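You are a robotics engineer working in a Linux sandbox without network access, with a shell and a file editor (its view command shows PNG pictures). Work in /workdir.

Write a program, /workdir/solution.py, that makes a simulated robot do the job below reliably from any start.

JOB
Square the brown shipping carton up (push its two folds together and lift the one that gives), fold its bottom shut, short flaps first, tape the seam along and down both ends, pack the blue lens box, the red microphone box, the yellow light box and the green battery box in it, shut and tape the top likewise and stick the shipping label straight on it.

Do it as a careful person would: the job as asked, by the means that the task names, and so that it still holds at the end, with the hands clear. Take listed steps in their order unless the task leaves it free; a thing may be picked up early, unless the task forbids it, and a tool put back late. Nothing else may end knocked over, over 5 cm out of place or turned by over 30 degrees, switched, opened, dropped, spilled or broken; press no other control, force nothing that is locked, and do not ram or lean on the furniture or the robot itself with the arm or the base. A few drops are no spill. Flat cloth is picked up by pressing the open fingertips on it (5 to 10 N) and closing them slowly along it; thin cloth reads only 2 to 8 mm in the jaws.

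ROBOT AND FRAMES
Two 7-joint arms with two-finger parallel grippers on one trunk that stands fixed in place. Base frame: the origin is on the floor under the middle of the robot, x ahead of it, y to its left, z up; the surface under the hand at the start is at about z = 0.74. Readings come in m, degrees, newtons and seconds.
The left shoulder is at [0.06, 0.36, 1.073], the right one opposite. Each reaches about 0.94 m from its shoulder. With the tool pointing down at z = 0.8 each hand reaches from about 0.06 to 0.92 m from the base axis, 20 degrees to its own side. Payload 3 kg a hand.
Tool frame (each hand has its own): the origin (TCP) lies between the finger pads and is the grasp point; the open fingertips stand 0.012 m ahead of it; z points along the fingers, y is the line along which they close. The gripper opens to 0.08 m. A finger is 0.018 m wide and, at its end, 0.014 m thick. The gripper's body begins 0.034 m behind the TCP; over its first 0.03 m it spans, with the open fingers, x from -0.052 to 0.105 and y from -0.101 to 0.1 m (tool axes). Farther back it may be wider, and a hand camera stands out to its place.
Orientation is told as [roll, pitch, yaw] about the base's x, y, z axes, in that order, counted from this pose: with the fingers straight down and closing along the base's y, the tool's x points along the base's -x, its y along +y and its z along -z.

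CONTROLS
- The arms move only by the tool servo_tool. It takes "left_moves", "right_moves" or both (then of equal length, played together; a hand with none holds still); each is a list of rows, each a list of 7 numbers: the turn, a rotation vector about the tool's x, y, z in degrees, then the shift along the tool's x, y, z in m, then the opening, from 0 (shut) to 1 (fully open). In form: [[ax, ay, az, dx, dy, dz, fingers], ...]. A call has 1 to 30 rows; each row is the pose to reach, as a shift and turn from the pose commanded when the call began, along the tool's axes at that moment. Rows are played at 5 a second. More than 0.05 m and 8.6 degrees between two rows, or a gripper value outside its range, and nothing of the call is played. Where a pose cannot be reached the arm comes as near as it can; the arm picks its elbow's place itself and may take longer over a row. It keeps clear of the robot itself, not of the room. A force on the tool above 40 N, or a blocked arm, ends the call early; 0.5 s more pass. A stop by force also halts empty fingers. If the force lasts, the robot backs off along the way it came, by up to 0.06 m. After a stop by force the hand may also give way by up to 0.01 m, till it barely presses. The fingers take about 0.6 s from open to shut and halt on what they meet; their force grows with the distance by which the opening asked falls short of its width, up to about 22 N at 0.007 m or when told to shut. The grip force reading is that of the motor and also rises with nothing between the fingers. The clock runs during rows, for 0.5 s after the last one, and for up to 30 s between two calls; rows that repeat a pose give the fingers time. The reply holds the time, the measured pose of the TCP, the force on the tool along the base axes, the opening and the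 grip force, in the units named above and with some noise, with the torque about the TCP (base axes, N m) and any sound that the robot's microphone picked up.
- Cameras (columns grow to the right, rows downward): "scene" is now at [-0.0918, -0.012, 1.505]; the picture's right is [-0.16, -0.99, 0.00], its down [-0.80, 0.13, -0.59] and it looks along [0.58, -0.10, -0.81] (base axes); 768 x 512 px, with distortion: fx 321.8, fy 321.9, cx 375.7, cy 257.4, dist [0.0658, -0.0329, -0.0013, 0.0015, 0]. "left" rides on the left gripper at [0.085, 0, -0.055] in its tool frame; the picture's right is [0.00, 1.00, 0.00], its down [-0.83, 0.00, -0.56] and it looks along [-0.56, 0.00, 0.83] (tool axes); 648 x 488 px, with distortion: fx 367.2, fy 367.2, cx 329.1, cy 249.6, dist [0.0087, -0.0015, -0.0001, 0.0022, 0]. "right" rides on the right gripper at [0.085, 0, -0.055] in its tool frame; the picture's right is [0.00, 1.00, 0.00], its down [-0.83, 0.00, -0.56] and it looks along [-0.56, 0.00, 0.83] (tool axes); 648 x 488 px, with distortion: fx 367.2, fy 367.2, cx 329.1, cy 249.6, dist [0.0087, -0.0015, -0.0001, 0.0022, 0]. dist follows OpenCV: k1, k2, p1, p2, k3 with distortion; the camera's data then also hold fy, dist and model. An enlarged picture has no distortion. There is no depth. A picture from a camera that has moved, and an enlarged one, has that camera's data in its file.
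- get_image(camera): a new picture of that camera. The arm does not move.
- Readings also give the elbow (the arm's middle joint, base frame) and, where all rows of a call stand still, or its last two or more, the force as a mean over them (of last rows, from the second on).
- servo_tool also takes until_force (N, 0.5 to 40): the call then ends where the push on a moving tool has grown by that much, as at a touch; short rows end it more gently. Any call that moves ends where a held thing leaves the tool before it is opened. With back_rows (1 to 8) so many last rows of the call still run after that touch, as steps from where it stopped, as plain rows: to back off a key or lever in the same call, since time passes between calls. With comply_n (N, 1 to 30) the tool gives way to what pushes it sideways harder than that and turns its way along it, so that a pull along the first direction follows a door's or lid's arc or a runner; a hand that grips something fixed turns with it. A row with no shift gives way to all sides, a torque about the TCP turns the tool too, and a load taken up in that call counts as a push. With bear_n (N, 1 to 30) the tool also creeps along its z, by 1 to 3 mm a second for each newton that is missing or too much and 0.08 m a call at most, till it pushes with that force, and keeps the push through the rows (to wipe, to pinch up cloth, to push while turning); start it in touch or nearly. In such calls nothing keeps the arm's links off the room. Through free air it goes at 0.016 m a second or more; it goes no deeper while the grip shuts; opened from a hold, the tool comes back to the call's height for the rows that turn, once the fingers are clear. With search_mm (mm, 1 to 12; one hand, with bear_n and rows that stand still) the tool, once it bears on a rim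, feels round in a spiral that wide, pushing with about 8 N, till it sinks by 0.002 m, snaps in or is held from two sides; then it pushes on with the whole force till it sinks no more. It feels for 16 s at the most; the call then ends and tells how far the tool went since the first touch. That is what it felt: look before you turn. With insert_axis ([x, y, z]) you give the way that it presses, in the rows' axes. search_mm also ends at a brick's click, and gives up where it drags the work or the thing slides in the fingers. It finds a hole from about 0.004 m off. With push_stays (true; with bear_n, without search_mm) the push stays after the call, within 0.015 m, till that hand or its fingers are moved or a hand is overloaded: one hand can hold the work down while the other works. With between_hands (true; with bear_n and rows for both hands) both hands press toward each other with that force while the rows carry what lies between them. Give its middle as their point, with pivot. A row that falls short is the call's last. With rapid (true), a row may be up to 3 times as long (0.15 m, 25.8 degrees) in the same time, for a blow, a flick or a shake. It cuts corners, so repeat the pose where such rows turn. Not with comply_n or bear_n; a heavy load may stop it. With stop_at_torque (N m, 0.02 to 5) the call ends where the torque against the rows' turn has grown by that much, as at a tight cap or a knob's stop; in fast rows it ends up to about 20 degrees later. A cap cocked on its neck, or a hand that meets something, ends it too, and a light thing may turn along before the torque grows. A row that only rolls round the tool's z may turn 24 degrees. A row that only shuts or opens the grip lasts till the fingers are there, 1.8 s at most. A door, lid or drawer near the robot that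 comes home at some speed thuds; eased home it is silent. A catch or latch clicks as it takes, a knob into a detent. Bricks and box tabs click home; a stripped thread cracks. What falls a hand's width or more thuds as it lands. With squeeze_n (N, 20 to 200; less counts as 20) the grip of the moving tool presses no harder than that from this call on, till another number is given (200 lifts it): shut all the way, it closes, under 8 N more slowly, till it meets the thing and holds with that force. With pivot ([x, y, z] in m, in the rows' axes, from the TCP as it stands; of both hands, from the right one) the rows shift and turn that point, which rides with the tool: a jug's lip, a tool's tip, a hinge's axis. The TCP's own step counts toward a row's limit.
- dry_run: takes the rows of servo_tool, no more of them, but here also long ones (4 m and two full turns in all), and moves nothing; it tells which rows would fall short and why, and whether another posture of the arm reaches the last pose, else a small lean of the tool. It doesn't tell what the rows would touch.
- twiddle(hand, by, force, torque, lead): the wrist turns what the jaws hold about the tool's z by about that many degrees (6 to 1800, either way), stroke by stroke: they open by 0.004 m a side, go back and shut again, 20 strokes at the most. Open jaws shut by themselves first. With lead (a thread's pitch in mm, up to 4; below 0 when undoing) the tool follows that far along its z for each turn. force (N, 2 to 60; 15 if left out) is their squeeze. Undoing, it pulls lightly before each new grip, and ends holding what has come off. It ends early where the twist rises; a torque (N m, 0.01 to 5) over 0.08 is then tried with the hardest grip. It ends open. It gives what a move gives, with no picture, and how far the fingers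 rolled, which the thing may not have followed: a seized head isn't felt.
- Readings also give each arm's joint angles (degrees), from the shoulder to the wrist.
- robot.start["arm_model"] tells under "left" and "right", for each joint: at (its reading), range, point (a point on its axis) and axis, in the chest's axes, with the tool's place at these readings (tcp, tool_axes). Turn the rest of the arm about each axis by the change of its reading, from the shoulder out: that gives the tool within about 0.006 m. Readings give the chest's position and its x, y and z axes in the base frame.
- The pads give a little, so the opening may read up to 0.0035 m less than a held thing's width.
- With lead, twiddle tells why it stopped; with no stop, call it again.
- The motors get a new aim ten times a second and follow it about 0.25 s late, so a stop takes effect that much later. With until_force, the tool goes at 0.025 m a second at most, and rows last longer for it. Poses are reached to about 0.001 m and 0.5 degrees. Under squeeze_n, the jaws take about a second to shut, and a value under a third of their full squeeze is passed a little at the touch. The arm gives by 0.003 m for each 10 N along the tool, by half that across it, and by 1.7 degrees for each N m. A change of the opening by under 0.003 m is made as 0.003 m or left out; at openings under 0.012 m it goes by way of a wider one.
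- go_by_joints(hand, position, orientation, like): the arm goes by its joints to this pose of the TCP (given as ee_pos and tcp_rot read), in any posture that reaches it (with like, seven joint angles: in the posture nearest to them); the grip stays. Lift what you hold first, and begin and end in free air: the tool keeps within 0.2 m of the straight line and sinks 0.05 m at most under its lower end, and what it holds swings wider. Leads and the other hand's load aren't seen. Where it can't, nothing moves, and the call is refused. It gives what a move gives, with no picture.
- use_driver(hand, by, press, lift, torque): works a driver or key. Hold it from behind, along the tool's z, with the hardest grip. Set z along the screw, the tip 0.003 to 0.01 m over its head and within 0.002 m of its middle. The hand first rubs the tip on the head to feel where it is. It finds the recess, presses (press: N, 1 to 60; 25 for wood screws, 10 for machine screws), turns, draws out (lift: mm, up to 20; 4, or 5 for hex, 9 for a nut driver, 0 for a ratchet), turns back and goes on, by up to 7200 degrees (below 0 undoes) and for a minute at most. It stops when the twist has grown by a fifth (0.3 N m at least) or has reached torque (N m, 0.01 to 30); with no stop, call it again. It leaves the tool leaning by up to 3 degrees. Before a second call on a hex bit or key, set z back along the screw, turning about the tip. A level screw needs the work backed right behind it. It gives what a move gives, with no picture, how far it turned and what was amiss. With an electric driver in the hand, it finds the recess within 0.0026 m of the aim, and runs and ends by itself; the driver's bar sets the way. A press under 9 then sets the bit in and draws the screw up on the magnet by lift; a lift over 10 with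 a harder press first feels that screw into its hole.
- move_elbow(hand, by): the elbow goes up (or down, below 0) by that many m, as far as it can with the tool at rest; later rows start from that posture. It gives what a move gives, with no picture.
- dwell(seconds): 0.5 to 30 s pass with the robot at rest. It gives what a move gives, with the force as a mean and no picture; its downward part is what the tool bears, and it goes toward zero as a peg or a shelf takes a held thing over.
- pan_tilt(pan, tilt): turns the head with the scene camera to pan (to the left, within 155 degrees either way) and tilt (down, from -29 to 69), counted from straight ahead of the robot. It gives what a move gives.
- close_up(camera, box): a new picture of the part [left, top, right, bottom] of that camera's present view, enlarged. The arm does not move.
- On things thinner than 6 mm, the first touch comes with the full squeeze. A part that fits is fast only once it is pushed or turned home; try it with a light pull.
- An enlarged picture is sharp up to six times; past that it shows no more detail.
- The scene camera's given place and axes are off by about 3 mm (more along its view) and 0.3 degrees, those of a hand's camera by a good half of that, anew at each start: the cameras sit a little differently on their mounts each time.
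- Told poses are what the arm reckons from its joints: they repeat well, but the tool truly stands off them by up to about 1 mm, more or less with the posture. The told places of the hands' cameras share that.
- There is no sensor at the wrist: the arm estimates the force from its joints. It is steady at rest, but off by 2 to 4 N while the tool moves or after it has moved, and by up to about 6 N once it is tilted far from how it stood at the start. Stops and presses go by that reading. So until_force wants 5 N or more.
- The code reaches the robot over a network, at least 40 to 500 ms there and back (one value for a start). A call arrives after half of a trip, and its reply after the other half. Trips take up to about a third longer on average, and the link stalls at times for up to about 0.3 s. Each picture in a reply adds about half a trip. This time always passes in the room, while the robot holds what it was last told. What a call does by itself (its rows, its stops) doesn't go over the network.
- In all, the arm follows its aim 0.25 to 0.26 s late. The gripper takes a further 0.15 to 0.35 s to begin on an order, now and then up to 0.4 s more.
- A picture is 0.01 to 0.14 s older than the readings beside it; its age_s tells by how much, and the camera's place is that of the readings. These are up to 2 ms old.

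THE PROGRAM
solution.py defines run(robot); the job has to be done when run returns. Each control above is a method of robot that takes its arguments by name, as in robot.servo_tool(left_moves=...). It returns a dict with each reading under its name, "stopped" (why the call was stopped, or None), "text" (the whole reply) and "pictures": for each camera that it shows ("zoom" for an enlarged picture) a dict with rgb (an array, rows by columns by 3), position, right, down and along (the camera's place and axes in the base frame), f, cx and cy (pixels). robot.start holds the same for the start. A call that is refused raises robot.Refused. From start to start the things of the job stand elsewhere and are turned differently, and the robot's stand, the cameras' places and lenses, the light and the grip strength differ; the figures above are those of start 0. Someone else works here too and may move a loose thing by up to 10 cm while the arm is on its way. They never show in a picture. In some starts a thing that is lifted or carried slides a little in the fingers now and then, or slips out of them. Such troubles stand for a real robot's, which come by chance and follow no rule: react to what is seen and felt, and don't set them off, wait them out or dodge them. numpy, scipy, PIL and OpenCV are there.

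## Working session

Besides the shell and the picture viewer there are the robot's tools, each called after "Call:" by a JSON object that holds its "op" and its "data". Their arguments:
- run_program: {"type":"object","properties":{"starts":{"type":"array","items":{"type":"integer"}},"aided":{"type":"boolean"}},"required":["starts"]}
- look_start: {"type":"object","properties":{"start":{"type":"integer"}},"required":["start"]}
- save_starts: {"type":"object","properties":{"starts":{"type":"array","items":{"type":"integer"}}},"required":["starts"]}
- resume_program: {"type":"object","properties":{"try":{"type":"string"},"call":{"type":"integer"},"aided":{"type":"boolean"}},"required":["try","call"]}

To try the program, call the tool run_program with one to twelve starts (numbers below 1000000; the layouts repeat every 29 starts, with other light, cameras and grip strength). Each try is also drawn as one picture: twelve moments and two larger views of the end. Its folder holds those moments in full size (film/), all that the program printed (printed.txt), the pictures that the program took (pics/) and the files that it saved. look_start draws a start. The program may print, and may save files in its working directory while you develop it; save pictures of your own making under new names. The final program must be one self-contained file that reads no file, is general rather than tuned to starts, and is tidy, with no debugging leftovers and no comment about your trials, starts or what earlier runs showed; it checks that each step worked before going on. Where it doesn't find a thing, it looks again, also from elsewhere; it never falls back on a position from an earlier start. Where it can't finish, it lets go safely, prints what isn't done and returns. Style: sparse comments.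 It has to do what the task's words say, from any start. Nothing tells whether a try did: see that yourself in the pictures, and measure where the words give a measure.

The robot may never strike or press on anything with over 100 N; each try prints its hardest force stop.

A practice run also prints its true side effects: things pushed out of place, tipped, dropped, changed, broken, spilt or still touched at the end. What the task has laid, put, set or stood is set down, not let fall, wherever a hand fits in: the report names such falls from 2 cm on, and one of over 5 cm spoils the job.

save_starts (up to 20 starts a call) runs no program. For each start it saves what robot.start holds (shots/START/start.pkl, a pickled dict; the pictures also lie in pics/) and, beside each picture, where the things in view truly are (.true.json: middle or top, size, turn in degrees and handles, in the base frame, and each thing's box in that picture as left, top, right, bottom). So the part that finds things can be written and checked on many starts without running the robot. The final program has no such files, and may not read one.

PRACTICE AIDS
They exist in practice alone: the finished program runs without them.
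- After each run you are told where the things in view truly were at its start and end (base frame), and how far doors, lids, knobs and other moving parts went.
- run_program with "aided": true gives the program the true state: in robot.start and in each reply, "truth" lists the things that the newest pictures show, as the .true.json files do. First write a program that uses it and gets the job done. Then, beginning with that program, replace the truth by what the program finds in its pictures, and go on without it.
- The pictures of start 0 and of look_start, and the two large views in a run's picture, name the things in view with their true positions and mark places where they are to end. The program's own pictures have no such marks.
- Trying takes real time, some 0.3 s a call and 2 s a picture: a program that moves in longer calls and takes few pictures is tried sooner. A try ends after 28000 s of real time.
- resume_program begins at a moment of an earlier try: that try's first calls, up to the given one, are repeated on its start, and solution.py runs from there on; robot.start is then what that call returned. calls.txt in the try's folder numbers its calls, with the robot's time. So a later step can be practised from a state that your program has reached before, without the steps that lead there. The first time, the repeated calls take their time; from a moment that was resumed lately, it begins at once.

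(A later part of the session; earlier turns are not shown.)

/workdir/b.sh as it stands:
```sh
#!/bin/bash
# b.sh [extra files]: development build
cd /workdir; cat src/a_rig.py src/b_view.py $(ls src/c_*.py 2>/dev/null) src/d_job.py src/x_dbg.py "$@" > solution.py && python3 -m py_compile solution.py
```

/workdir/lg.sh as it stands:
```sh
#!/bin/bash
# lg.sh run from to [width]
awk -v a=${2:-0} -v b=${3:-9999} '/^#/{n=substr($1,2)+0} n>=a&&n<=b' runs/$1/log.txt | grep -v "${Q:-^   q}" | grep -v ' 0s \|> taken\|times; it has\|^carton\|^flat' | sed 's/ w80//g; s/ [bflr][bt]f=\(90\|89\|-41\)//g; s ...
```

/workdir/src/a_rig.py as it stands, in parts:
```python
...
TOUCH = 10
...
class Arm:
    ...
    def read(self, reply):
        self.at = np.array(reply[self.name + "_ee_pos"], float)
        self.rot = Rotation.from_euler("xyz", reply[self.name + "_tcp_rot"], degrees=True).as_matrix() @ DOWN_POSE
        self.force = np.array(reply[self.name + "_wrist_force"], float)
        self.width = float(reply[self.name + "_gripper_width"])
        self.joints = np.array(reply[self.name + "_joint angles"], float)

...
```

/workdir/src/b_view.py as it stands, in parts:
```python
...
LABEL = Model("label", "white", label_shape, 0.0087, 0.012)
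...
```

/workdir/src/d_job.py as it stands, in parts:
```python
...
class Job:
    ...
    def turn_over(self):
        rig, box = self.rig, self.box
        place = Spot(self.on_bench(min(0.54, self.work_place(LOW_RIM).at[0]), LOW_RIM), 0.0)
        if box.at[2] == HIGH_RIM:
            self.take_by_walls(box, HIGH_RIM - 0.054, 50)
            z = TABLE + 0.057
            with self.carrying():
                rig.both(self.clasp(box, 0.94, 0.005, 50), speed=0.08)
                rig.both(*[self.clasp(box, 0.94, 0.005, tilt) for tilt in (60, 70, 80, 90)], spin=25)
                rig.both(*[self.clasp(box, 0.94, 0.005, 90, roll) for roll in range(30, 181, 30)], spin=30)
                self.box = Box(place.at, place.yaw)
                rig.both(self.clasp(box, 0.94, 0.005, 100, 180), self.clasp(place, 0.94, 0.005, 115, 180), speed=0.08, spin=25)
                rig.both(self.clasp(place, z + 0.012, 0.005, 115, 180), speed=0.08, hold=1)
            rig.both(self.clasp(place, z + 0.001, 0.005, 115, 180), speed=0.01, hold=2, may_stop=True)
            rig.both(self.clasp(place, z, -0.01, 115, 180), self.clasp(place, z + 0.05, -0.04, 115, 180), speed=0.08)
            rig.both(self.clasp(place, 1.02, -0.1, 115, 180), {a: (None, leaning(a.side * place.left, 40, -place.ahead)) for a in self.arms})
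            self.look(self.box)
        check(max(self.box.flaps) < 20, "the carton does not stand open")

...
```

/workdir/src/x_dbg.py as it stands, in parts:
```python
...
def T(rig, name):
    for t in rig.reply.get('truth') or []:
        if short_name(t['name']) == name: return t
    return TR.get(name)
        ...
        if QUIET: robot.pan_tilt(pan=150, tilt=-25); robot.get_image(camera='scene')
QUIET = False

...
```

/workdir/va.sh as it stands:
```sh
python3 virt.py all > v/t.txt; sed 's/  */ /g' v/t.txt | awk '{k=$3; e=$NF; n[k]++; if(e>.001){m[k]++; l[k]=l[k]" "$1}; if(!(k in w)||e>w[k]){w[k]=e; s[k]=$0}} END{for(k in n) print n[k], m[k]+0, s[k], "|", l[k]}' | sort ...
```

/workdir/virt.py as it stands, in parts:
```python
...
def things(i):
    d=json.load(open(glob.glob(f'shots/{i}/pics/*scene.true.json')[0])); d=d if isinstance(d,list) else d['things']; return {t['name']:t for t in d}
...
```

```bash
cd /workdir && sed -n 60,120p virt.py | cut -c1-220
```

```text
                assert np.linalg.norm(new[0]-s.cmd[n][0])<.0501 and np.linalg.norm(rotvec(new[1]@s.cmd[n][1].T))<8.61
                s.cmd[n]=new; s.w[n]=r[6]*.08 or s.held(n); e,j=s.track(n,*new); err=max(err,e); jump=max(jump,j)
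                C=s.ch[n]; mm=np.minimum(s.q[n]-C.low,C.high-s.q[n]); worst[n]=min(worst[n],(mm.min(),mm.argmin()+1))
            if i%2==0 or i==len(m)-1: g=min(g,gap(s.ch,s.q))
        s.rec.append(dict(at=s.where(),q={n:s.q[n].copy() for n in s.q},worst=worst,gap=g,err=err,jump=jump,cmd=dict(s.cmd)))
        return s.reply()
    def go_by_joints(s,hand,position,orientation,like):
        p=np.array(position); R=Rotation.from_euler('xyz',orientation,degrees=True).as_matrix()@DOWN_POSE; C=s.ch[hand]; q0=s.q[hand].copy(); p0=s.cmd[hand][0]
        s.q[hand]=np.array(like,float); e,_=s.track(hand,p,R); s.cmd[hand]=(p,R); q1=s.q[hand].copy(); g=(9,''); wander=0
        for t in np.linspace(0,1,9):
            q=q0+(q1-q0)*t; wander=max(wander,np.linalg.norm(C.forward(q)[0]-(p0+(p-p0)*t))); g=min(g,gap(s.ch,dict(s.q,**{hand:q})))
        s.rec.append(dict(at=s.where()+' J%s %.3f'%(hand[0],wander),q={n:s.q[n].copy() for n in s.q},worst={n:(999,0) for n in s.ch},gap=g,err=e,jump=0,cmd=dict(s.cmd)))
        return s.reply()
WROT,DAMP=.3,1e-4
def things(i):
    d=json.load(open(glob.glob(f'shots/{i}/pics/*scene.true.json')[0])); d=d if isinstance(d,list) else d['things']; return {t['name']:t for t in d}
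def ideal(m,views,guess,radius=0):
    if sys._getframe(1).f_code.co_name!='find' and not (m is LABEL and guess.at[2]<.83): return guess
    T=things(LAY); t=T['shipping label']; lab=Spot(vec(*t['centre']),t['yaw']+90)
    def rel(dx,dy,z,yaw=0): return Spot(level(lab.at+dx*lab.ahead+dy*lab.left,z),lab.yaw+yaw)
    t=T.get('brown shipping carton',dict(centre=[.41,-.01,0],yaw=-92)); y=t['yaw']+90
    goods={it.name:rel(*a) for it,a in zip(ITEMS,((.008,.784,.766,4),(-.018,.696,.76,-2),(-.125,.786,.759,3),(-.142,.696,.758,-5)))}
    return dict(goods,**{'label':lab,'tape gun':rel(-.0935,.106,GUN_HEIGHT),'flat carton':Spot(level(t['centre'],TABLE)-.08*heading(y+90),y)})[m.name]
Model.find=ideal; Rig.calibrate=Rig.picture=Rig.head_view=lambda *a:None; check=lambda *a:None; tape_cover=lambda *a:(1,); is_packed=lambda *a:False; backstop=lambda *a:BACK; BACK=.18
BACKS=json.load(open('back.json'))
def simulate(i,back=0):
    global LAY,BACK; LAY,BACK=i,BACKS[str(i)]+back; v=Virt(i); job=Job(v)
    for name,step in job.steps(): step()
    return v.rec
def show(r): return '%-28s L%s R%s m L%d/q%d R%d/q%d gap %.3f %s jump %d err %.4f'%(r['at'],np.round(r['q']['left']).astype(int).tolist(),np.round(r['q']['right']).astype(int).tolist(),*r['worst']['left'],*r['worst']['ri
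def flagged(a):
    return ['%d %.2f '%a+show(r).replace(', ',',') for r in simulate(*a) if min(w[0] for w in r['worst'].values())<MM or r['gap'][0]<GG or r['err']>.001 or r['jump']>35 or ' J' in r['at'] and float(r['at'].split()[-1])>.
MM,GG=3,.02
import warnings; warnings.simplefilter('ignore')
if __name__=='__main__' and sys.argv[1]=='all':
    from multiprocessing import Pool
    with Pool(2) as P:
        for L in P.map(flagged,[(i,-.005) for i in range(29)]):
            for l in L: print(l)
elif __name__=='__main__':
    for r in simulate(int(sys.argv[1]),float(sys.argv[2]) if len(sys.argv)>2 else 0): print(show(r).replace(', ',','))
```

```bash
cd /workdir && sed -i "s/^Model.find=ideal; Rig.calibrate/handle_widths=lambda *a:vec(1,1); ItemModel.find=lambda m,v,g,r=0:(lambda s:Lying(level(s.at,TRAY_FLOOR),s.yaw,g.size))(ideal(m,v,g) if sys._getframe(1).f_code.co_name!='find' else ideal2(m))\nModel.find=ideal; Rig.calibrate/" virt.py && python3 - <<'E'
s = open('/workdir/virt.py').read()
s = s.replace("    T=things(LAY); t=T['shipping label']", "    return ideal2(m)\ndef ideal2(m):\n    T=things(LAY); t=T['shipping label']")
s = s.replace("    if sys._getframe(1).f_code.co_name!='find' and not (m is LABEL", "    if isinstance(guess,Lying) or sys._getframe(1).f_code.co_name!='find' and not (m is LABEL")
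open('/workdir/virt.py', 'w').write(s)
E
time bash va.sh | cut -c1-200
```

```text
1 1 24 -0.01 fold_top:287 L[6,-25,21,150,13,50,-28] R[29,69,12,21,-1,106,-145] m L999/q0 R14/q4 gap 0.135 j7-fore2 jump 27 err 0.0083 |  24
1 1 24 -0.01 fold_top:289 L[41,2,0,145,0,33,41] R[28,69,11,32,0,95,-147] m L28/q4 R14/q4 gap 0.059 j7-fore2 jump 5 err 0.0055 |  24
3 0 20 -0.01 fold_top:291 L[56,27,-5,120,-8,28,58] R[5,46,22,87,-3,78,-154] m L50/q4 R53/q2 gap 0.016 j7-fore2 jump 2 err 0.0002 | 
3 0 24 -0.01 fold_top:292 L[39,-3,-1,137,-2,44,39] R[26,53,14,49,2,97,-144] m L35/q4 R39/q2 gap 0.017 j7-fore2 jump 9 err 0.0001 | 
1 0 1 -0.01 open_up:195 L[21,-16,-15,171,14,24,-96] R[1,2,42,155,20,18,-67] m L2/q4 R18/q4 gap 0.205 fore2-j7 jump 3 err 0.0002 | 
1 0 14 -0.01 pack:478 L[-20,3,27,171,31,7,-119] R[15,-19,-8,142,21,56,-94] m L2/q4 R999/q0 gap 0.481 fore2-fore2 jump 3 err 0.0000 | 
2 0 1 -0.01 pack:479 L[-38,-42,32,167,31,56,-127] R[19,-26,-4,148,22,54,-87] m L2/q4 R999/q0 gap 0.414 fore2-fore2 jump 9 err 0.0001 | 
2 0 1 -0.01 pick:357 L[-30,12,23,170,16,0,-119] R[19,-26,-4,148,22,54,-87] m L2/q4 R999/q0 gap 0.467 fore2-fore2 jump 1 err 0.0002 | 
6 0 3 -0.01 seek:62 Jl 0.076 L[10,-6,0,132,25,52,-96] R[13,-3,6,130,26,49,-88] m L999/q0 R999/q0 gap 0.271 fore2-fore2 jump 0 err 0.0002 | 
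3 0 1 -0.01 seek:64 L[-36,-2,33,171,29,12,-126] R[19,-26,-4,148,22,54,-87] m L2/q4 R999/q0 gap 0.446 fore2-fore2 jump 11 err 0.0002 | 
4 0 18 -0.01 stand_up:214 L[28,37,-32,108,75,123,-60] R[54,-21,-54,173,109,67,-78] m L53/q2 R1/q4 gap 0.420 hand-hand jump 75 err 0.0002 | 
2 0 18 -0.01 stroke:446 L[-9,-6,29,157,70,38,-131] R[24,13,9,130,117,69,29] m L1/q4 R999/q0 gap 0.028 hand-hand jump 20 err 0.0002 | 
5 0 20 -0.01 stroke:450 L[18,9,7,133,57,37,-112] R[0,-19,49,171,139,84,-52] m L999/q0 R2/q4 gap 0.144 wrist-hand jump 2 err 0.0002 | 
real	0m46.481s
user	1m23.925s
sys	0m0.128s
```

```bash
cd /workdir && sed -i 's/min(0.54, self.work_place(LOW_RIM).at\[0\])/min(0.57 - self.bench.at[1] \/ 4, self.work_place(LOW_RIM).at[0])/' src/d_job.py && bash va.sh | grep fold_top | cut -c1-160; sed -i 's/^QUIET = False/QUIET = True/' src/x_dbg.py; ./b.sh
```

```text
3 3 24 -0.01 fold_top:287 L[6,-23,19,148,12,49,-28] R[29,71,12,17,-1,107,-146] m L999/q0 R10/q4 gap 0.130 j7-fore2 jump 22 err 0.0145 |  11 22 24
2 2 24 -0.01 fold_top:289 L[40,3,0,144,0,33,40] R[29,77,11,18,0,101,-147] m L30/q4 R10/q4 gap 0.053 j7-fore2 jump 3 err 0.0118 |  22 24
6 1 24 -0.01 fold_top:291 L[42,17,-6,139,-10,18,46] R[26,70,14,40,4,97,-146] m L31/q4 R20/q4 gap 0.015 j7-fore2 jump 10 err 0.0018 |  24
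6 0 11 -0.01 fold_top:292 L[41,-1,-1,134,-2,45,41] R[24,51,13,53,3,96,-146] m L38/q4 R41/q2 gap 0.014 j7-fore2 jump 8 err 0.0001 | 
```

Call:
{"op": "run_program", "data": {"starts": [100,101,102,103,104,109,110,111], "aided": true}}

```text
start 100: the program ran to its end; ended at 685 s after 315 calls; force stops 0; side effects: none; picture: runs/061_start100/film.png
truly, at the start (base frame, m): brown shipping carton middle [0.639, 0.053, 0.742], turned -81.0 degrees; blue lens box middle [0.716, 0.364, 0.766], turned -86.0 degrees; brown shipping carton inside top [0.595, 0.046, 0.823], turned -81.0 degrees; red microphone box middle [0.689, 0.276, 0.76], turned -2.0 degrees; yellow light box middle [0.583, 0.367, 0.759], turned 3.0 degrees; green battery box middle [0.565, 0.277, 0.758], turned -5.0 degrees; shipping label middle [0.701, -0.42, 0.825], turned -90.0 degrees; brown shipping carton back bottom flap middle [0.573, -0.119, 0.751], turned to 0.0 degrees (shut 90.0, open 0.0); brown shipping carton right bottom flap middle [0.581, -0.148, 0.745], turned to -0.0 degrees (shut 90.0, open 0.0); brown shipping carton front bottom flap middle [0.549, 0.04, 0.742], turned to 0.0 degrees (shut 90.0, open 0.0); shallow goods tray middle [0.638, 0.323, 0.747], turned -90.0 degrees; brown shipping carton left bottom flap middle [0.548, 0.07, 0.748], turned to 0.0 degrees (shut 90.0, open 0.0); brown shipping carton back wall middle [0.663, -0.105, 0.751], turned to 178.0 degrees (shut 90.0, open 0.0); brown shipping carton left wall middle [0.635, 0.083, 0.748], turned to 2.0 degrees (shut 90.0, open 0.0); red tape gun middle [0.642, -0.295, 0.779], turned 0.0 degrees; brown shipping carton back top flap middle [0.753, -0.092, 0.751], turned to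 0.0 degrees (shut 90.0, open 0.0)
truly, at the end (base frame, m): brown shipping carton middle [0.549, 0.122, 0.792], turned 0.0 degrees; blue lens box middle [0.477, 0.051, 0.769], turned -2.0 degrees; brown shipping carton inside top [0.549, 0.04, 0.748], turned 0.0 degrees; red microphone box middle [0.555, 0.038, 0.759], turned -90.0 degrees; yellow light box middle [0.553, 0.069, 0.79], turned -89.0 degrees; green battery box middle [0.552, 0.002, 0.789], turned 1.0 degrees; shipping label middle [0.524, 0.001, 0.845], turned -91.0 degrees; brown shipping carton front top flap middle [0.549, 0.081, 0.843], turned to 90.2 degrees (shut 90.0, open 0.0); brown shipping carton back top flap middle [0.553, -0.001, 0.843], turned to 90.1 degrees (shut 90.0, open 0.0); brown shipping carton back wall middle [0.553, -0.042, 0.792], turned to 91.2 degrees (shut 90.0, open 0.0); brown shipping carton right top flap middle [0.622, 0.039, 0.839], turned to 89.9 degrees (shut 90.0, open 0.0); brown shipping carton left top flap middle [0.48, 0.041, 0.839], turned to 89.9 degrees (shut 90.0, open 0.0); shallow goods tray middle [0.638, 0.323, 0.747], turned -90.0 degrees; red tape gun middle [0.646, -0.298, 0.779], turned 0.0 degrees; brown shipping carton right wall middle [0.663, 0.04, 0.792], turned to 88.8 degrees (shut 90.0, open 0.0); brown shipping carton front bottom flap middle [0.549, 0.081, 0.742], turned to 90.0 degrees (shut 90.0, open 0.0)
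truly, parts that move: brown shipping carton back bottom flap turns from 90 (shut) to 0 (open) degrees: 0 at the start, 0 to 90.4 on the way, 90 at the end; brown shipping carton right bottom flap turns from 90 (shut) to 0 (open) degrees: -0 at the start, -0 to 172 on the way, 89.7 at the end; brown shipping carton front bottom flap turns from 90 (shut) to 0 (open) degrees: 0 at the start, 0 to 90.4 on the way, 90 at the end; brown shipping carton left bottom flap turns from 90 (shut) to 0 (open) degrees: 0 at the start, 0 to 172 on the way, 89.7 at the end; brown shipping carton back wall turns from 90 (shut) to 0 (open) degrees: 178 at the start, 45 to 178 on the way, 91.2 at the end; brown shipping carton left wall turns from 90 (shut) to 0 (open) degrees: 2 at the start, 2 to 135 on the way, 88.8 at the end; brown shipping carton back top flap turns from 90 (shut) to 0 (open) degrees: 0 at the start, -83.4 to 90.3 on the way, 90.1 at the end; brown shipping carton right wall turns from 90 (shut) to 0 (open) degrees: 2 at the start, 2 to 135 on the way, 88.8 at the end
The carton is packed, taped and labelled.

start 101: the program ran to its end; ended at 727 s after 326 calls; force stops 0; side effects: none; picture: runs/061_start101/film.png
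truly, at the start (base frame, m): brown shipping carton middle [0.447, 0.134, 0.742], turned -88.0 degrees; blue lens box middle [0.508, 0.437, 0.766], turned -86.0 degrees; brown shipping carton inside top [0.402, 0.132, 0.823], turned -88.0 degrees; red microphone box middle [0.482, 0.349, 0.76], turned -2.0 degrees; yellow light box middle [0.375, 0.439, 0.759], turned 3.0 degrees; green battery box middle [0.358, 0.349, 0.758], turned -5.0 degrees; shipping label middle [0.5, -0.347, 0.825], turned -90.0 degrees; brown shipping carton back top flap middle [0.545, -0.022, 0.751], turned to 0.0 degrees (shut 90.0, open 0.0); shallow goods tray middle [0.43, 0.395, 0.747], turned -90.0 degrees; brown shipping carton back wall middle [0.454, -0.026, 0.751], turned to 178.0 degrees (shut 90.0, open 0.0); brown shipping carton front top flap middle [0.538, 0.138, 0.742], turned to 0.0 degrees (shut 90.0, open 0.0); brown shipping carton left top flap middle [0.533, 0.168, 0.748], turned to 0.0 degrees (shut 90.0, open 0.0); carton leaflet middle [0.813, 0.099, 0.873], turned -90.0 degrees; brown shipping carton left wall middle [0.446, 0.164, 0.748], turned to 2.0 degrees (shut 90.0, open 0.0); brown shipping carton back bottom flap middle [0.362, -0.03, 0.751], turned to 0.0 degrees (shut 90.0, open 0.0); brown shipping carton front bottom flap middle [0.356, 0.13, 0.742], turned to 0.0 degrees (shut 90.0, open 0.0)
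truly, at the end (base frame, m): brown shipping carton middle [0.488, 0.146, 0.792], turned 0.0 degrees; blue lens box middle [0.416, 0.075, 0.769], turned 177.0 degrees; brown shipping carton inside top [0.487, 0.064, 0.748], turned 0.0 degrees; red microphone box middle [0.494, 0.061, 0.759], turned -90.0 degrees; yellow light box middle [0.492, 0.093, 0.79], turned -90.0 degrees; green battery box middle [0.489, 0.024, 0.789], turned 0.0 degrees; shipping label middle [0.461, 0.026, 0.845], turned -91.0 degrees; brown shipping carton back top flap middle [0.49, 0.023, 0.843], turned to 90.1 degrees (shut 90.0, open 0.0); brown shipping carton front top flap middle [0.488, 0.105, 0.843], turned to 90.2 degrees (shut 90.0, open 0.0); brown shipping carton back wall middle [0.49, -0.018, 0.792], turned to 91.2 degrees (shut 90.0, open 0.0); red tape gun middle [0.441, -0.224, 0.779], turned 0.0 degrees; brown shipping carton right top flap middle [0.56, 0.063, 0.839], turned to 89.9 degrees (shut 90.0, open 0.0); brown shipping carton left top flap middle [0.418, 0.065, 0.839], turned to 89.9 degrees (shut 90.0, open 0.0); brown shipping carton right wall middle [0.601, 0.063, 0.792], turned to 88.8 degrees (shut 90.0, open 0.0); brown shipping carton left wall middle [0.377, 0.065, 0.792], turned to 88.8 degrees (shut 90.0, open 0.0); brown shipping carton back bottom flap middle [0.49, 0.023, 0.742], turned to 90.0 degrees (shut 90.0, open 0.0)
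truly, parts that move: brown shipping carton back top flap turns from 90 (shut) to 0 (open) degrees: 0 at the start, -83.5 to 90.3 on the way, 90.1 at the end; brown shipping carton back wall turns from 90 (shut) to 0 (open) degrees: 178 at the start, 45 to 178 on the way, 91.2 at the end; brown shipping carton front top flap turns from 90 (shut) to 0 (open) degrees: 0 at the start, -84 to 90.3 on the way, 90.2 at the end; brown shipping carton left top flap turns from 90 (shut) to 0 (open) degrees: 0 at the start, 0 to 111.5 on the way, 89.9 at the end; brown shipping carton left wall turns from 90 (shut) to 0 (open) degrees: 2 at the start, 2 to 135 on the way, 88.8 at the end; brown shipping carton back bottom flap turns from 90 (shut) to 0 (open) degrees: 0 at the start, 0 to 90.4 on the way, 90 at the end; brown shipping carton front bottom flap turns from 90 (shut) to 0 (open) degrees: 0 at the start, 0 to 90.4 on the way, 90 at the end; brown shipping carton right top flap turns from 90 (shut) to 0 (open) degrees: -0 at the start, -0 to 112.1 on the way, 89.9 at the end
The carton is packed, taped and labelled.

start 102: the program ran to its end; ended at 1026 s after 456 calls; force stops 2, the hardest at 43 N; side effects: none; picture: runs/061_start102/film.png
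truly, at the start (base frame, m): brown shipping carton middle [0.511, 0.067, 0.742], turned -102.0 degrees; blue lens box middle [0.563, 0.374, 0.766], turned -86.0 degrees; brown shipping carton inside top [0.467, 0.076, 0.823], turned -102.0 degrees; red microphone box middle [0.537, 0.286, 0.76], turned -2.0 degrees; yellow light box middle [0.43, 0.375, 0.759], turned 3.0 degrees; green battery box middle [0.413, 0.285, 0.758], turned -5.0 degrees; shipping label middle [0.561, -0.41, 0.825], turned -90.0 degrees; shallow goods tray middle [0.485, 0.331, 0.747], turned -90.0 degrees; brown shipping carton back top flap middle [0.569, -0.108, 0.751], turned to 0.0 degrees (shut 90.0, open 0.0); brown shipping carton back wall middle [0.479, -0.09, 0.751], turned to 178.0 degrees (shut 90.0, open 0.0); brown shipping carton left bottom flap middle [0.431, 0.114, 0.748], turned to 0.0 degrees (shut 90.0, open 0.0); red tape gun middle [0.5, -0.286, 0.779], turned 0.0 degrees; brown shipping carton left wall middle [0.517, 0.096, 0.748], turned to 2.0 degrees (shut 90.0, open 0.0); brown shipping carton front bottom flap middle [0.422, 0.085, 0.742], turned to 0.0 degrees (shut 90.0, open 0.0); brown shipping carton front top flap middle [0.601, 0.049, 0.742], turned to 0.0 degrees (shut 90.0, open 0.0); brown shipping carton back bottom flap middle [0.39, -0.072, 0.751], turned to 0.0 degrees (shut 90.0, open 0.0)
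truly, at the end (base frame, m): brown shipping carton middle [0.514, 0.135, 0.792], turned 0.0 degrees; blue lens box middle [0.442, 0.066, 0.769], turned 175.0 degrees; brown shipping carton inside top [0.514, 0.053, 0.748], turned 0.0 degrees; red microphone box middle [0.519, 0.052, 0.759], turned -90.0 degrees; yellow light box middle [0.518, 0.083, 0.79], turned -90.0 degrees; green battery box middle [0.515, 0.015, 0.789], turned 0.0 degrees; shipping label middle [0.489, 0.013, 0.845], turned -90.0 degrees; brown shipping carton back top flap middle [0.517, 0.012, 0.843], turned to 90.1 degrees (shut 90.0, open 0.0); brown shipping carton front top flap middle [0.514, 0.094, 0.843], turned to 90.2 degrees (shut 90.0, open 0.0); brown shipping carton back wall middle [0.517, -0.029, 0.792], turned to 91.2 degrees (shut 90.0, open 0.0); brown shipping carton right top flap middle [0.587, 0.052, 0.839], turned to 89.9 degrees (shut 90.0, open 0.0); brown shipping carton left top flap middle [0.444, 0.054, 0.839], turned to 89.9 degrees (shut 90.0, open 0.0); red tape gun middle [0.502, -0.288, 0.779], turned 0.0 degrees; shallow goods tray middle [0.485, 0.331, 0.747], turned -90.0 degrees; brown shipping carton right wall middle [0.627, 0.053, 0.792], turned to 88.8 degrees (shut 90.0, open 0.0); brown shipping carton back bottom flap middle [0.517, 0.012, 0.742], turned to 90.0 degrees (shut 90.0, open 0.0)
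truly, parts that move: brown shipping carton back top flap turns from 90 (shut) to 0 (open) degrees: 0 at the start, -83.8 to 90.3 on the way, 90.1 at the end; brown shipping carton back wall turns from 90 (shut) to 0 (open) degrees: 178 at the start, 45 to 178 on the way, 91.2 at the end; brown shipping carton left bottom flap turns from 90 (shut) to 0 (open) degrees: 0 at the start, 0 to 172 on the way, 89.7 at the end; brown shipping carton left wall turns from 90 (shut) to 0 (open) degrees: 2 at the start, 2 to 135 on the way, 88.8 at the end; brown shipping carton front bottom flap turns from 90 (shut) to 0 (open) degrees: 0 at the start, -1.5 to 90.4 on the way, 90 at the end; brown shipping carton front top flap turns from 90 (shut) to 0 (open) degrees: 0 at the start, -83.9 to 90.3 on the way, 90.2 at the end; brown shipping carton back bottom flap turns from 90 (shut) to 0 (open) degrees: 0 at the start, -1.5 to 90.4 on the way, 90 at the end; brown shipping carton left top flap turns from 90 (shut) to 0 (open) degrees: 0 at the start, 0 to 113 on the way, 89.9 at the end
failed: the tape gun has slid in the fingers
failed: stopped in row 7 (right hand): the force on the tool passed its limit at 40 N (the readings are from after the stop); the commanded pose is now the measured one
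failed: stopped in row 10 (right hand): the force on the tool passed its limit at 43 N (the readings are from after the stop); the commanded pose is now the measured one
The carton is packed, taped and labelled.

start 103: the program ran to its end; ended at 650 s after 318 calls; force stops 0; side effects: none; picture: runs/061_start103/film.png
truly, at the start (base frame, m): brown shipping carton middle [0.552, 0.038, 0.742], turned -83.0 degrees; blue lens box middle [0.657, 0.324, 0.766], turned -91.0 degrees; brown shipping carton inside top [0.508, 0.032, 0.823], turned -83.0 degrees; red microphone box middle [0.624, 0.238, 0.76], turned -7.0 degrees; yellow light box middle [0.525, 0.337, 0.759], turned -2.0 degrees; green battery box middle [0.5, 0.249, 0.758], turned -10.0 degrees; shipping label middle [0.583, -0.457, 0.825], turned -95.0 degrees; brown shipping carton back top flap middle [0.663, -0.109, 0.751], turned to 0.0 degrees (shut 90.0, open 0.0); brown shipping carton back wall middle [0.573, -0.121, 0.751], turned to 178.0 degrees (shut 90.0, open 0.0); red tape gun middle [0.533, -0.328, 0.779], turned -5.0 degrees; brown shipping carton back bottom flap middle [0.482, -0.133, 0.751], turned to 0.0 degrees (shut 90.0, open 0.0); shallow goods tray middle [0.576, 0.289, 0.747], turned -95.0 degrees; label feeder middle [0.609, -0.459, 0.787], turned -95.0 degrees; carton leaflet middle [0.887, 0.034, 0.873], turned -79.0 degrees; packing tool board middle [0.528, -0.39, 0.745], turned -95.0 degrees; brown shipping carton front top flap middle [0.643, 0.05, 0.742], turned to 0.0 degrees (shut 90.0, open 0.0)
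truly, at the end (base frame, m): brown shipping carton middle [0.546, 0.121, 0.792], turned 0.0 degrees; red microphone box middle [0.553, 0.037, 0.759], turned -90.0 degrees; yellow light box middle [0.551, 0.069, 0.79], turned -90.0 degrees; green battery box middle [0.549, 0.001, 0.789], turned 0.0 degrees; shipping label middle [0.52, 0.0, 0.845], turned -91.0 degrees; brown shipping carton back top flap middle [0.548, -0.002, 0.843], turned to 90.0 degrees (shut 90.0, open 0.0); brown shipping carton front top flap middle [0.546, 0.081, 0.843], turned to 90.0 degrees (shut 90.0, open 0.0); brown shipping carton back wall middle [0.548, -0.042, 0.792], turned to 91.2 degrees (shut 90.0, open 0.0); brown shipping carton right top flap middle [0.618, 0.038, 0.839], turned to 89.7 degrees (shut 90.0, open 0.0); brown shipping carton left top flap middle [0.476, 0.041, 0.839], turned to 89.7 degrees (shut 90.0, open 0.0); shallow goods tray middle [0.576, 0.289, 0.747], turned -95.0 degrees; red tape gun middle [0.535, -0.329, 0.779], turned -5.0 degrees; brown shipping carton right wall middle [0.659, 0.039, 0.792], turned to 88.8 degrees (shut 90.0, open 0.0); brown shipping carton back bottom flap middle [0.548, -0.002, 0.742], turned to 90.0 degrees (shut 90.0, open 0.0); brown shipping carton front bottom flap middle [0.546, 0.081, 0.742], turned to 90.0 degrees (shut 90.0, open 0.0); brown shipping carton left wall middle [0.435, 0.04, 0.792], turned to 88.8 degrees (shut 90.0, open 0.0)
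truly, parts that move: brown shipping carton back top flap turns from 90 (shut) to 0 (open) degrees: 0 at the start, -83.5 to 90.1 on the way, 90 at the end; brown shipping carton back wall turns from 90 (shut) to 0 (open) degrees: 178 at the start, 45 to 178 on the way, 91.2 at the end; brown shipping carton back bottom flap turns from 90 (shut) to 0 (open) degrees: 0 at the start, 0 to 90.3 on the way, 90 at the end; brown shipping carton front top flap turns from 90 (shut) to 0 (open) degrees: 0 at the start, -83.3 to 90.1 on the way, 90 at the end; brown shipping carton right wall turns from 90 (shut) to 0 (open) degrees: 2 at the start, 2 to 135 on the way, 88.8 at the end; brown shipping carton right bottom flap turns from 90 (shut) to 0 (open) degrees: -0 at the start, -0 to 172 on the way, 89.7 at the end; brown shipping carton left wall turns from 90 (shut) to 0 (open) degrees: 2 at the start, 2 to 135 on the way, 88.8 at the end; brown shipping carton left top flap turns from 90 (shut) to 0 (open) degrees: 0 at the start, 0 to 109.7 on the way, 89.7 at the end
The carton is packed, taped and labelled.

start 104: the program ran to its end; ended at 652 s after 322 calls; force stops 0; side effects: none; picture: runs/061_start104/film.png
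truly, at the start (base frame, m): brown shipping carton middle [0.557, 0.113, 0.742], turned -99.0 degrees; blue lens box middle [0.612, 0.415, 0.766], turned -86.0 degrees; brown shipping carton inside top [0.513, 0.12, 0.823], turned -99.0 degrees; red microphone box middle [0.586, 0.327, 0.76], turned -2.0 degrees; yellow light box middle [0.479, 0.417, 0.759], turned 3.0 degrees; green battery box middle [0.462, 0.327, 0.758], turned -5.0 degrees; shipping label middle [0.603, -0.369, 0.825], turned -90.0 degrees; brown shipping carton back wall middle [0.533, -0.045, 0.751], turned to 178.0 degrees (shut 90.0, open 0.0); brown shipping carton back top flap middle [0.624, -0.059, 0.751], turned to 0.0 degrees (shut 90.0, open 0.0); brown shipping carton back bottom flap middle [0.443, -0.031, 0.751], turned to 0.0 degrees (shut 90.0, open 0.0); brown shipping carton left wall middle [0.562, 0.143, 0.748], turned to 2.0 degrees (shut 90.0, open 0.0); brown shipping carton front top flap middle [0.648, 0.099, 0.742], turned to 0.0 degrees (shut 90.0, open 0.0); shallow goods tray middle [0.534, 0.373, 0.747], turned -90.0 degrees; brown shipping carton left top flap middle [0.648, 0.129, 0.748], turned to 0.0 degrees (shut 90.0, open 0.0); brown shipping carton front bottom flap middle [0.467, 0.127, 0.742], turned to 0.0 degrees (shut 90.0, open 0.0); brown shipping carton left bottom flap middle [0.476, 0.156, 0.748], turned to 0.0 degrees (shut 90.0, open 0.0)
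truly, at the end (base frame, m): brown shipping carton middle [0.536, 0.122, 0.792], turned -1.0 degrees; blue lens box middle [0.466, 0.055, 0.769], turned 177.0 degrees; brown shipping carton inside top [0.535, 0.04, 0.748], turned -1.0 degrees; red microphone box middle [0.544, 0.039, 0.759], turned -90.0 degrees; yellow light box middle [0.542, 0.072, 0.79], turned -91.0 degrees; green battery box middle [0.539, 0.001, 0.789], turned 0.0 degrees; shipping label middle [0.509, 0.001, 0.845], turned -91.0 degrees; brown shipping carton back top flap middle [0.537, -0.001, 0.843], turned to 90.1 degrees (shut 90.0, open 0.0); brown shipping carton front top flap middle [0.535, 0.081, 0.843], turned to 90.2 degrees (shut 90.0, open 0.0); brown shipping carton back wall middle [0.537, -0.042, 0.792], turned to 91.3 degrees (shut 90.0, open 0.0); red tape gun middle [0.545, -0.242, 0.779], turned -1.0 degrees; brown shipping carton right top flap middle [0.607, 0.039, 0.839], turned to 89.9 degrees (shut 90.0, open 0.0); brown shipping carton left top flap middle [0.465, 0.042, 0.839], turned to 89.9 degrees (shut 90.0, open 0.0); shallow goods tray middle [0.534, 0.373, 0.747], turned -90.0 degrees; brown shipping carton right wall middle [0.648, 0.039, 0.792], turned to 88.7 degrees (shut 90.0, open 0.0); brown shipping carton back bottom flap middle [0.537, -0.001, 0.742], turned to 90.0 degrees (shut 90.0, open 0.0)
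truly, parts that move: brown shipping carton back wall turns from 90 (shut) to 0 (open) degrees: 178 at the start, 45 to 178 on the way, 91.3 at the end; brown shipping carton back top flap turns from 90 (shut) to 0 (open) degrees: 0 at the start, -83.6 to 90.3 on the way, 90.1 at the end; brown shipping carton back bottom flap turns from 90 (shut) to 0 (open) degrees: 0 at the start, 0 to 90.3 on the way, 90 at the end; brown shipping carton left wall turns from 90 (shut) to 0 (open) degrees: 2 at the start, 2 to 135 on the way, 88.7 at the end; brown shipping carton front top flap turns from 90 (shut) to 0 (open) degrees: 0 at the start, -83.6 to 90.3 on the way, 90.2 at the end; brown shipping carton left top flap turns from 90 (shut) to 0 (open) degrees: 0 at the start, 0 to 110.9 on the way, 89.9 at the end; brown shipping carton front bottom flap turns from 90 (shut) to 0 (open) degrees: 0 at the start, 0 to 90.4 on the way, 90 at the end; brown shipping carton left bottom flap turns from 90 (shut) to 0 (open) degrees: 0 at the start, 0 to 172 on the way, 89.7 at the end
failed: the tape gun has slid in the fingers
The carton is packed, taped and labelled.

start 109: the program ran to its end; ended at 356 s after 181 calls; force stops 0; side effects: none; picture: runs/061_start109/film.png
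truly, at the start (base frame, m): brown shipping carton middle [0.5, 0.129, 0.742], turned -86.0 degrees; blue lens box middle [0.594, 0.415, 0.766], turned -89.0 degrees; brown shipping carton inside top [0.456, 0.126, 0.823], turned -86.0 degrees; red microphone box middle [0.562, 0.329, 0.76], turned -5.0 degrees; yellow light box middle [0.461, 0.425, 0.759], turned 0.0 degrees; green battery box middle [0.439, 0.336, 0.758], turned -8.0 degrees; shipping label middle [0.538, -0.367, 0.825], turned -93.0 degrees; shallow goods tray middle [0.513, 0.378, 0.747], turned -93.0 degrees; brown shipping carton back wall middle [0.512, -0.031, 0.751], turned to 178.0 degrees (shut 90.0, open 0.0); brown shipping carton back top flap middle [0.603, -0.024, 0.751], turned to 0.0 degrees (shut 90.0, open 0.0); brown shipping carton back bottom flap middle [0.421, -0.037, 0.751], turned to 0.0 degrees (shut 90.0, open 0.0); brown shipping carton front top flap middle [0.592, 0.135, 0.742], turned to 0.0 degrees (shut 90.0, open 0.0); brown shipping carton left wall middle [0.498, 0.159, 0.748], turned to 2.0 degrees (shut 90.0, open 0.0); brown shipping carton left top flap middle [0.585, 0.165, 0.748], turned to 0.0 degrees (shut 90.0, open 0.0); brown shipping carton front bottom flap middle [0.409, 0.122, 0.742], turned to 0.0 degrees (shut 90.0, open 0.0); brown shipping carton left bottom flap middle [0.411, 0.153, 0.748], turned to 0.0 degrees (shut 90.0, open 0.0)
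truly, at the end (base frame, m): brown shipping carton middle [0.551, 0.123, 0.871], turned -180.0 degrees; blue lens box middle [0.594, 0.415, 0.766], turned -89.0 degrees; brown shipping carton inside top [0.551, 0.041, 0.916], turned -180.0 degrees; red microphone box middle [0.562, 0.329, 0.76], turned -5.0 degrees; yellow light box middle [0.461, 0.425, 0.759], turned 0.0 degrees; green battery box middle [0.439, 0.336, 0.758], turned -8.0 degrees; shipping label middle [0.538, -0.367, 0.825], turned -94.0 degrees; brown shipping carton front bottom flap middle [0.551, 0.09, 0.946], turned to 53.4 degrees (shut 90.0, open 0.0); brown shipping carton left bottom flap middle [0.619, 0.043, 0.916], turned to 93.0 degrees (shut 90.0, open 0.0); brown shipping carton right bottom flap middle [0.477, 0.04, 0.917], turned to 92.4 degrees (shut 90.0, open 0.0); brown shipping carton back bottom flap middle [0.545, -0.008, 0.946], turned to 53.4 degrees (shut 90.0, open 0.0); brown shipping carton left wall middle [0.66, 0.041, 0.871], turned to 87.6 degrees (shut 90.0, open 0.0); brown shipping carton right wall middle [0.436, 0.041, 0.871], turned to 87.6 degrees (shut 90.0, open 0.0); red tape gun middle [0.487, -0.241, 0.779], turned -3.0 degrees; brown shipping carton back wall middle [0.545, -0.04, 0.871], turned to 92.4 degrees (shut 90.0, open 0.0); brown shipping carton front top flap middle [0.551, 0.123, 0.78], turned to 0.8 degrees (shut 90.0, open 0.0)
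truly, parts that move: brown shipping carton back wall turns from 90 (shut) to 0 (open) degrees: 178 at the start, 45 to 178 on the way, 92.4 at the end; brown shipping carton back top flap turns from 90 (shut) to 0 (open) degrees: 0 at the start, 0 to 1.9 on the way, 1.4 at the end; brown shipping carton back bottom flap turns from 90 (shut) to 0 (open) degrees: 0 at the start, 0 to 90.3 on the way, 53.4 at the end; brown shipping carton front top flap turns from 90 (shut) to 0 (open) degrees: 0 at the start, 0 to 1 on the way, 0.8 at the end; brown shipping carton left wall turns from 90 (shut) to 0 (open) degrees: 2 at the start, 2 to 135 on the way, 87.6 at the end; brown shipping carton left top flap turns from 90 (shut) to 0 (open) degrees: 0 at the start, 0 to 0 on the way, 0 at the end; brown shipping carton front bottom flap turns from 90 (shut) to 0 (open) degrees: 0 at the start, -0.4 to 90.4 on the way, 53.4 at the end; brown shipping carton left bottom flap turns from 90 (shut) to 0 (open) degrees: 0 at the start, 0 to 172 on the way, 93 at the end
failed: the tape gun has slid in the fingers
failed: the tape gun has slid in the fingers
failed: the tape gun has slid in the fingers
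failed: the tape gun has slid in the fingers
Stopped: the tape gun has slid in the fingers. Not done: taping the bottom, turning the carton over, opening the top, packing the blue lens box, packing the red microphone box, packing the yellow light box, packing the green battery box, folding the top shut, taping the top, laying the label on, pressing the label down.

start 110: the program ran to its end; ended at 617 s after 315 calls; force stops 0; side effects: none; picture: runs/061_start110/film.png
truly, at the start (base frame, m): brown shipping carton middle [0.536, -0.023, 0.742], turned -98.0 degrees; blue lens box middle [0.608, 0.287, 0.766], turned -86.0 degrees; brown shipping carton inside top [0.492, -0.017, 0.823], turned -98.0 degrees; red microphone box middle [0.582, 0.199, 0.76], turned -2.0 degrees; yellow light box middle [0.475, 0.289, 0.759], turned 3.0 degrees; green battery box middle [0.458, 0.199, 0.758], turned -5.0 degrees; shipping label middle [0.6, -0.497, 0.825], turned -90.0 degrees; brown shipping carton back top flap middle [0.605, -0.194, 0.751], turned to 0.0 degrees (shut 90.0, open 0.0); brown shipping carton back wall middle [0.515, -0.181, 0.751], turned to 178.0 degrees (shut 90.0, open 0.0); brown shipping carton front top flap middle [0.627, -0.035, 0.742], turned to 0.0 degrees (shut 90.0, open 0.0); brown shipping carton back bottom flap middle [0.424, -0.169, 0.751], turned to 0.0 degrees (shut 90.0, open 0.0); brown shipping carton left top flap middle [0.627, -0.005, 0.748], turned to 0.0 degrees (shut 90.0, open 0.0); brown shipping carton left wall middle [0.54, 0.007, 0.748], turned to 2.0 degrees (shut 90.0, open 0.0); shallow goods tray middle [0.53, 0.245, 0.747], turned -90.0 degrees; red tape gun middle [0.54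, -0.373, 0.779], turned 0.0 degrees; brown shipping carton front bottom flap middle [0.446, -0.011, 0.742], turned to 0.0 degrees (shut 90.0, open 0.0)
truly, at the end (base frame, m): brown shipping carton middle [0.532, 0.105, 0.792], turned 0.0 degrees; blue lens box middle [0.461, 0.036, 0.769], turned 177.0 degrees; brown shipping carton inside top [0.532, 0.023, 0.748], turned 0.0 degrees; red microphone box middle [0.539, 0.022, 0.759], turned -90.0 degrees; yellow light box middle [0.537, 0.053, 0.79], turned -90.0 degrees; green battery box middle [0.534, -0.014, 0.789], turned 0.0 degrees; shipping label middle [0.507, -0.017, 0.845], turned -90.0 degrees; brown shipping carton back top flap middle [0.535, -0.018, 0.843], turned to 90.1 degrees (shut 90.0, open 0.0); brown shipping carton front top flap middle [0.532, 0.064, 0.843], turned to 90.2 degrees (shut 90.0, open 0.0); brown shipping carton back wall middle [0.534, -0.059, 0.792], turned to 91.1 degrees (shut 90.0, open 0.0); brown shipping carton right top flap middle [0.605, 0.022, 0.839], turned to 89.9 degrees (shut 90.0, open 0.0); brown shipping carton left top flap middle [0.462, 0.024, 0.839], turned to 89.9 degrees (shut 90.0, open 0.0); shallow goods tray middle [0.53, 0.245, 0.747], turned -90.0 degrees; brown shipping carton right wall middle [0.645, 0.023, 0.792], turned to 88.9 degrees (shut 90.0, open 0.0); brown shipping carton left wall middle [0.422, 0.024, 0.792], turned to 88.9 degrees (shut 90.0, open 0.0); brown shipping carton back bottom flap middle [0.535, -0.018, 0.742], turned to 90.0 degrees (shut 90.0, open 0.0)
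truly, parts that move: brown shipping carton back top flap turns from 90 (shut) to 0 (open) degrees: 0 at the start, -83.6 to 90.3 on the way, 90.1 at the end; brown shipping carton back wall turns from 90 (shut) to 0 (open) degrees: 178 at the start, 45 to 178 on the way, 91.1 at the end; brown shipping carton front top flap turns from 90 (shut) to 0 (open) degrees: 0 at the start, -82.6 to 90.3 on the way, 90.2 at the end; brown shipping carton back bottom flap turns from 90 (shut) to 0 (open) degrees: 0 at the start, 0 to 90.3 on the way, 90 at the end; brown shipping carton left top flap turns from 90 (shut) to 0 (open) degrees: 0 at the start, 0 to 109.9 on the way, 89.9 at the end; brown shipping carton left wall turns from 90 (shut) to 0 (open) degrees: 2 at the start, 2 to 135 on the way, 88.9 at the end; brown shipping carton front bottom flap turns from 90 (shut) to 0 (open) degrees: 0 at the start, 0 to 90.4 on the way, 90 at the end; brown shipping carton right wall turns from 90 (shut) to 0 (open) degrees: 2 at the start, 2 to 135 on the way, 88.9 at the end
The carton is packed, taped and labelled.

start 111: the program ran to its end; ended at 436 s after 254 calls; force stops 0; side effects: none; picture: runs/061_start111/film.png
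truly, at the start (base frame, m): brown shipping carton middle [0.589, 0.121, 0.742], turned -89.0 degrees; blue lens box middle [0.665, 0.431, 0.766], turned -87.0 degrees; brown shipping carton inside top [0.544, 0.12, 0.823], turned -89.0 degrees; red microphone box middle [0.637, 0.343, 0.76], turned -3.0 degrees; yellow light box middle [0.532, 0.435, 0.759], turned 2.0 degrees; green battery box middle [0.513, 0.345, 0.758], turned -6.0 degrees; shipping label middle [0.642, -0.353, 0.825], turned -91.0 degrees; shallow goods tray middle [0.586, 0.39, 0.747], turned -91.0 degrees; brown shipping carton back bottom flap middle [0.5, -0.04, 0.751], turned to 0.0 degrees (shut 90.0, open 0.0); brown shipping carton right bottom flap middle [0.505, -0.071, 0.745], turned to -0.0 degrees (shut 90.0, open 0.0); brown shipping carton back wall middle [0.592, -0.039, 0.751], turned to 178.0 degrees (shut 90.0, open 0.0); brown shipping carton front bottom flap middle [0.498, 0.119, 0.742], turned to 0.0 degrees (shut 90.0, open 0.0); brown shipping carton left bottom flap middle [0.501, 0.15, 0.748], turned to 0.0 degrees (shut 90.0, open 0.0); brown shipping carton left wall middle [0.588, 0.151, 0.748], turned to 2.0 degrees (shut 90.0, open 0.0); red tape gun middle [0.584, -0.228, 0.779], turned -1.0 degrees; brown shipping carton left top flap middle [0.676, 0.153, 0.748], turned to 0.0 degrees (shut 90.0, open 0.0)
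truly, at the end (base frame, m): brown shipping carton middle [0.557, 0.182, 0.792], turned 4.0 degrees; blue lens box middle [0.491, 0.146, 0.769], turned -175.0 degrees; brown shipping carton inside top [0.563, 0.101, 0.748], turned 4.0 degrees; red microphone box middle [0.569, 0.108, 0.76], turned -86.0 degrees; yellow light box middle [0.565, 0.139, 0.791], turned -86.0 degrees; green battery box middle [0.567, 0.074, 0.79], turned 4.0 degrees; shipping label middle [0.642, -0.353, 0.825], turned -91.0 degrees; brown shipping carton right top flap middle [0.677, 0.11, 0.88], turned to 0.1 degrees (shut 90.0, open 0.0); brown shipping carton back top flap middle [0.577, -0.006, 0.874], turned to -39.8 degrees (shut 90.0, open 0.0); brown shipping carton left top flap middle [0.46, 0.093, 0.879], turned to 8.5 degrees (shut 90.0, open 0.0); brown shipping carton front top flap middle [0.555, 0.209, 0.874], turned to -41.1 degrees (shut 90.0, open 0.0); brown shipping carton right wall middle [0.677, 0.109, 0.792], turned to 87.6 degrees (shut 90.0, open 0.0); brown shipping carton back wall middle [0.575, 0.02, 0.792], turned to 92.4 degrees (shut 90.0, open 0.0); brown shipping carton right bottom flap middle [0.637, 0.105, 0.746], turned to 89.9 degrees (shut 90.0, open 0.0); brown shipping carton left wall middle [0.454, 0.093, 0.792], turned to 87.6 degrees (shut 90.0, open 0.0); brown shipping carton back bottom flap middle [0.572, 0.06, 0.742], turned to 90.0 degrees (shut 90.0, open 0.0)
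truly, parts that move: brown shipping carton back bottom flap turns from 90 (shut) to 0 (open) degrees: 0 at the start, 0 to 90.3 on the way, 90 at the end; brown shipping carton right bottom flap turns from 90 (shut) to 0 (open) degrees: -0 at the start, -0 to 172 on the way, 89.9 at the end; brown shipping carton back wall turns from 90 (shut) to 0 (open) degrees: 178 at the start, 45 to 178 on the way, 92.4 at the end; brown shipping carton front bottom flap turns from 90 (shut) to 0 (open) degrees: 0 at the start, 0 to 90.4 on the way, 90.2 at the end; brown shipping carton left bottom flap turns from 90 (shut) to 0 (open) degrees: 0 at the start, 0 to 172 on the way, 89.9 at the end; brown shipping carton left wall turns from 90 (shut) to 0 (open) degrees: 2 at the start, 2 to 135 on the way, 87.6 at the end; brown shipping carton left top flap turns from 90 (shut) to 0 (open) degrees: 0 at the start, 0 to 8.5 on the way, 8.5 at the end; brown shipping carton back top flap turns from 90 (shut) to 0 (open) degrees: 0 at the start, -82.9 to 2 on the way, -39.8 at the end
failed: the right hand could not reach its goal
failed: the right hand could not reach its goal
failed: the right hand could not reach its goal
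failed: the right hand could not reach its goal
Stopped: the right hand could not reach its goal. Not done: folding the top shut, taping the top, laying the label on, pressing the label down.
```

```bash
cd /workdir && for s in 100 101 102 103 104 109 110 111; do echo -n "$s: "; grep 'GUN\|FAILED' runs/061_start$s/log.txt | sed 's/ *GUN //; s/\.//g; s/ *FAILED.*/X/' | tr '\n' ' '; echo; done; ./lg.sh 061_start109 0 999 300 | grep -A12 'pick:' | head -24 | grep -o '^#[0-9]* [0-9]*s [a-z_]*\|R\[[^]]*\] F[^ ]* w..\( g..\)\?\|gun\[[^]]*\] y[-0-9]* t[0-9]*\|GUN.*\|> .*' | tr '\n' ' ' | sed 's/#/\n#/g' | cut -c1-150
```

```text
100: [213  1645] [212 162] [210  1615] [214  1655] [213 164] [211 164] 
101: [215 166] [214 165] [213 166] [212  1635] [211 163] [210 164] 
102: [200 154] [199 153] [198 153] [201 156] [143 104] X [199  1545] [200 153] [1995 154 ] X [196 151] [195  1495] [194 150] X [200 154] [199 153] [199  1545] 
103: [194 151] [193  1495] [1925 148 ] [194 152] [193 150] [1915 1485] 
104: [1905 148 ] [213 160] X [189 148] [189 146] [187 145] [1905 147 ] [1885 1455] [1865 1455] 
109: [188 145] [1885 1445] [252  1835] X [1895 146 ] [191 147] [216 161] X [1905 1475] [193 148] [239 175] X [191 147] [202 153] [260  2115] X 
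110: [195  1505] [194 149] [194 150] [1945 150 ] [1935 149 ] [193  1495] 
111: [189 145] [187 144] [186 144] X X X X 

#71 127s pick R[.452,-.256,.779] F[0,0,0] w48 g0  
#72 129s pick R[.452,-.256,.779] F[-1,0,0] w22 g22 GUN [188. 145.] 
#74 131s tape R[.452,-.256,.829] F[1,1,-6] w22 gun[.485,-.24,.828] y-4 t1 GUN [188.5 144.5] 
#76 133s tape R[.451,-.256,1.079] F[0,1,-5] w22 gun[.485,-.241,1.073] y-4 t8 
#77 139s stroke R[.739,.041,1.196] F[2,2,-6] w22 gun[.752,.047,1.161] y129 t98 
#78 141s stroke R[.739,.041,1.196] F[2,3,-4] w22 
#79 143s stroke R[.739,.041,1.196] F[2,3,-4] w22 
#80 144s stroke R[.739,.041,1.196] F[2,3,-5] w22 
#81 146s stroke R[.739,.041,1.196] F[2,2,-5] w22 
#82 147s stroke R[.739,.041,1.196] F[2,2,-5] w22 GUN [252.  183.5] 
#101 187s pick R[.453,-.257,.779] F[0,0,2] w48 g0  
#102 189s pick R[.453,-.256,.779] F[0,1,2] w22 g22 GUN [189.5 146. ] 
#104 191s tape R[.453,-.257,.828] F[0,2,-5] w22 gun[.485,-.241,.828] y-4 t1 GUN [191. 147.] 
#106 194s tape R[.453,-.257,1.079] F[0,1,-5] w22 gun[.486,-.242,1.076] y-4 t4 
#107 200s stroke R[.739,.041,1.196] F[2,3,-4] w22 gun[.751,.045,1.161] y148 t94 
#108 202s stroke R[.739,.041,1.196] F[1,3,-4] w22 
#109 203s stroke R[.739,.041,1.196] F[2,2,-5] w22 
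```

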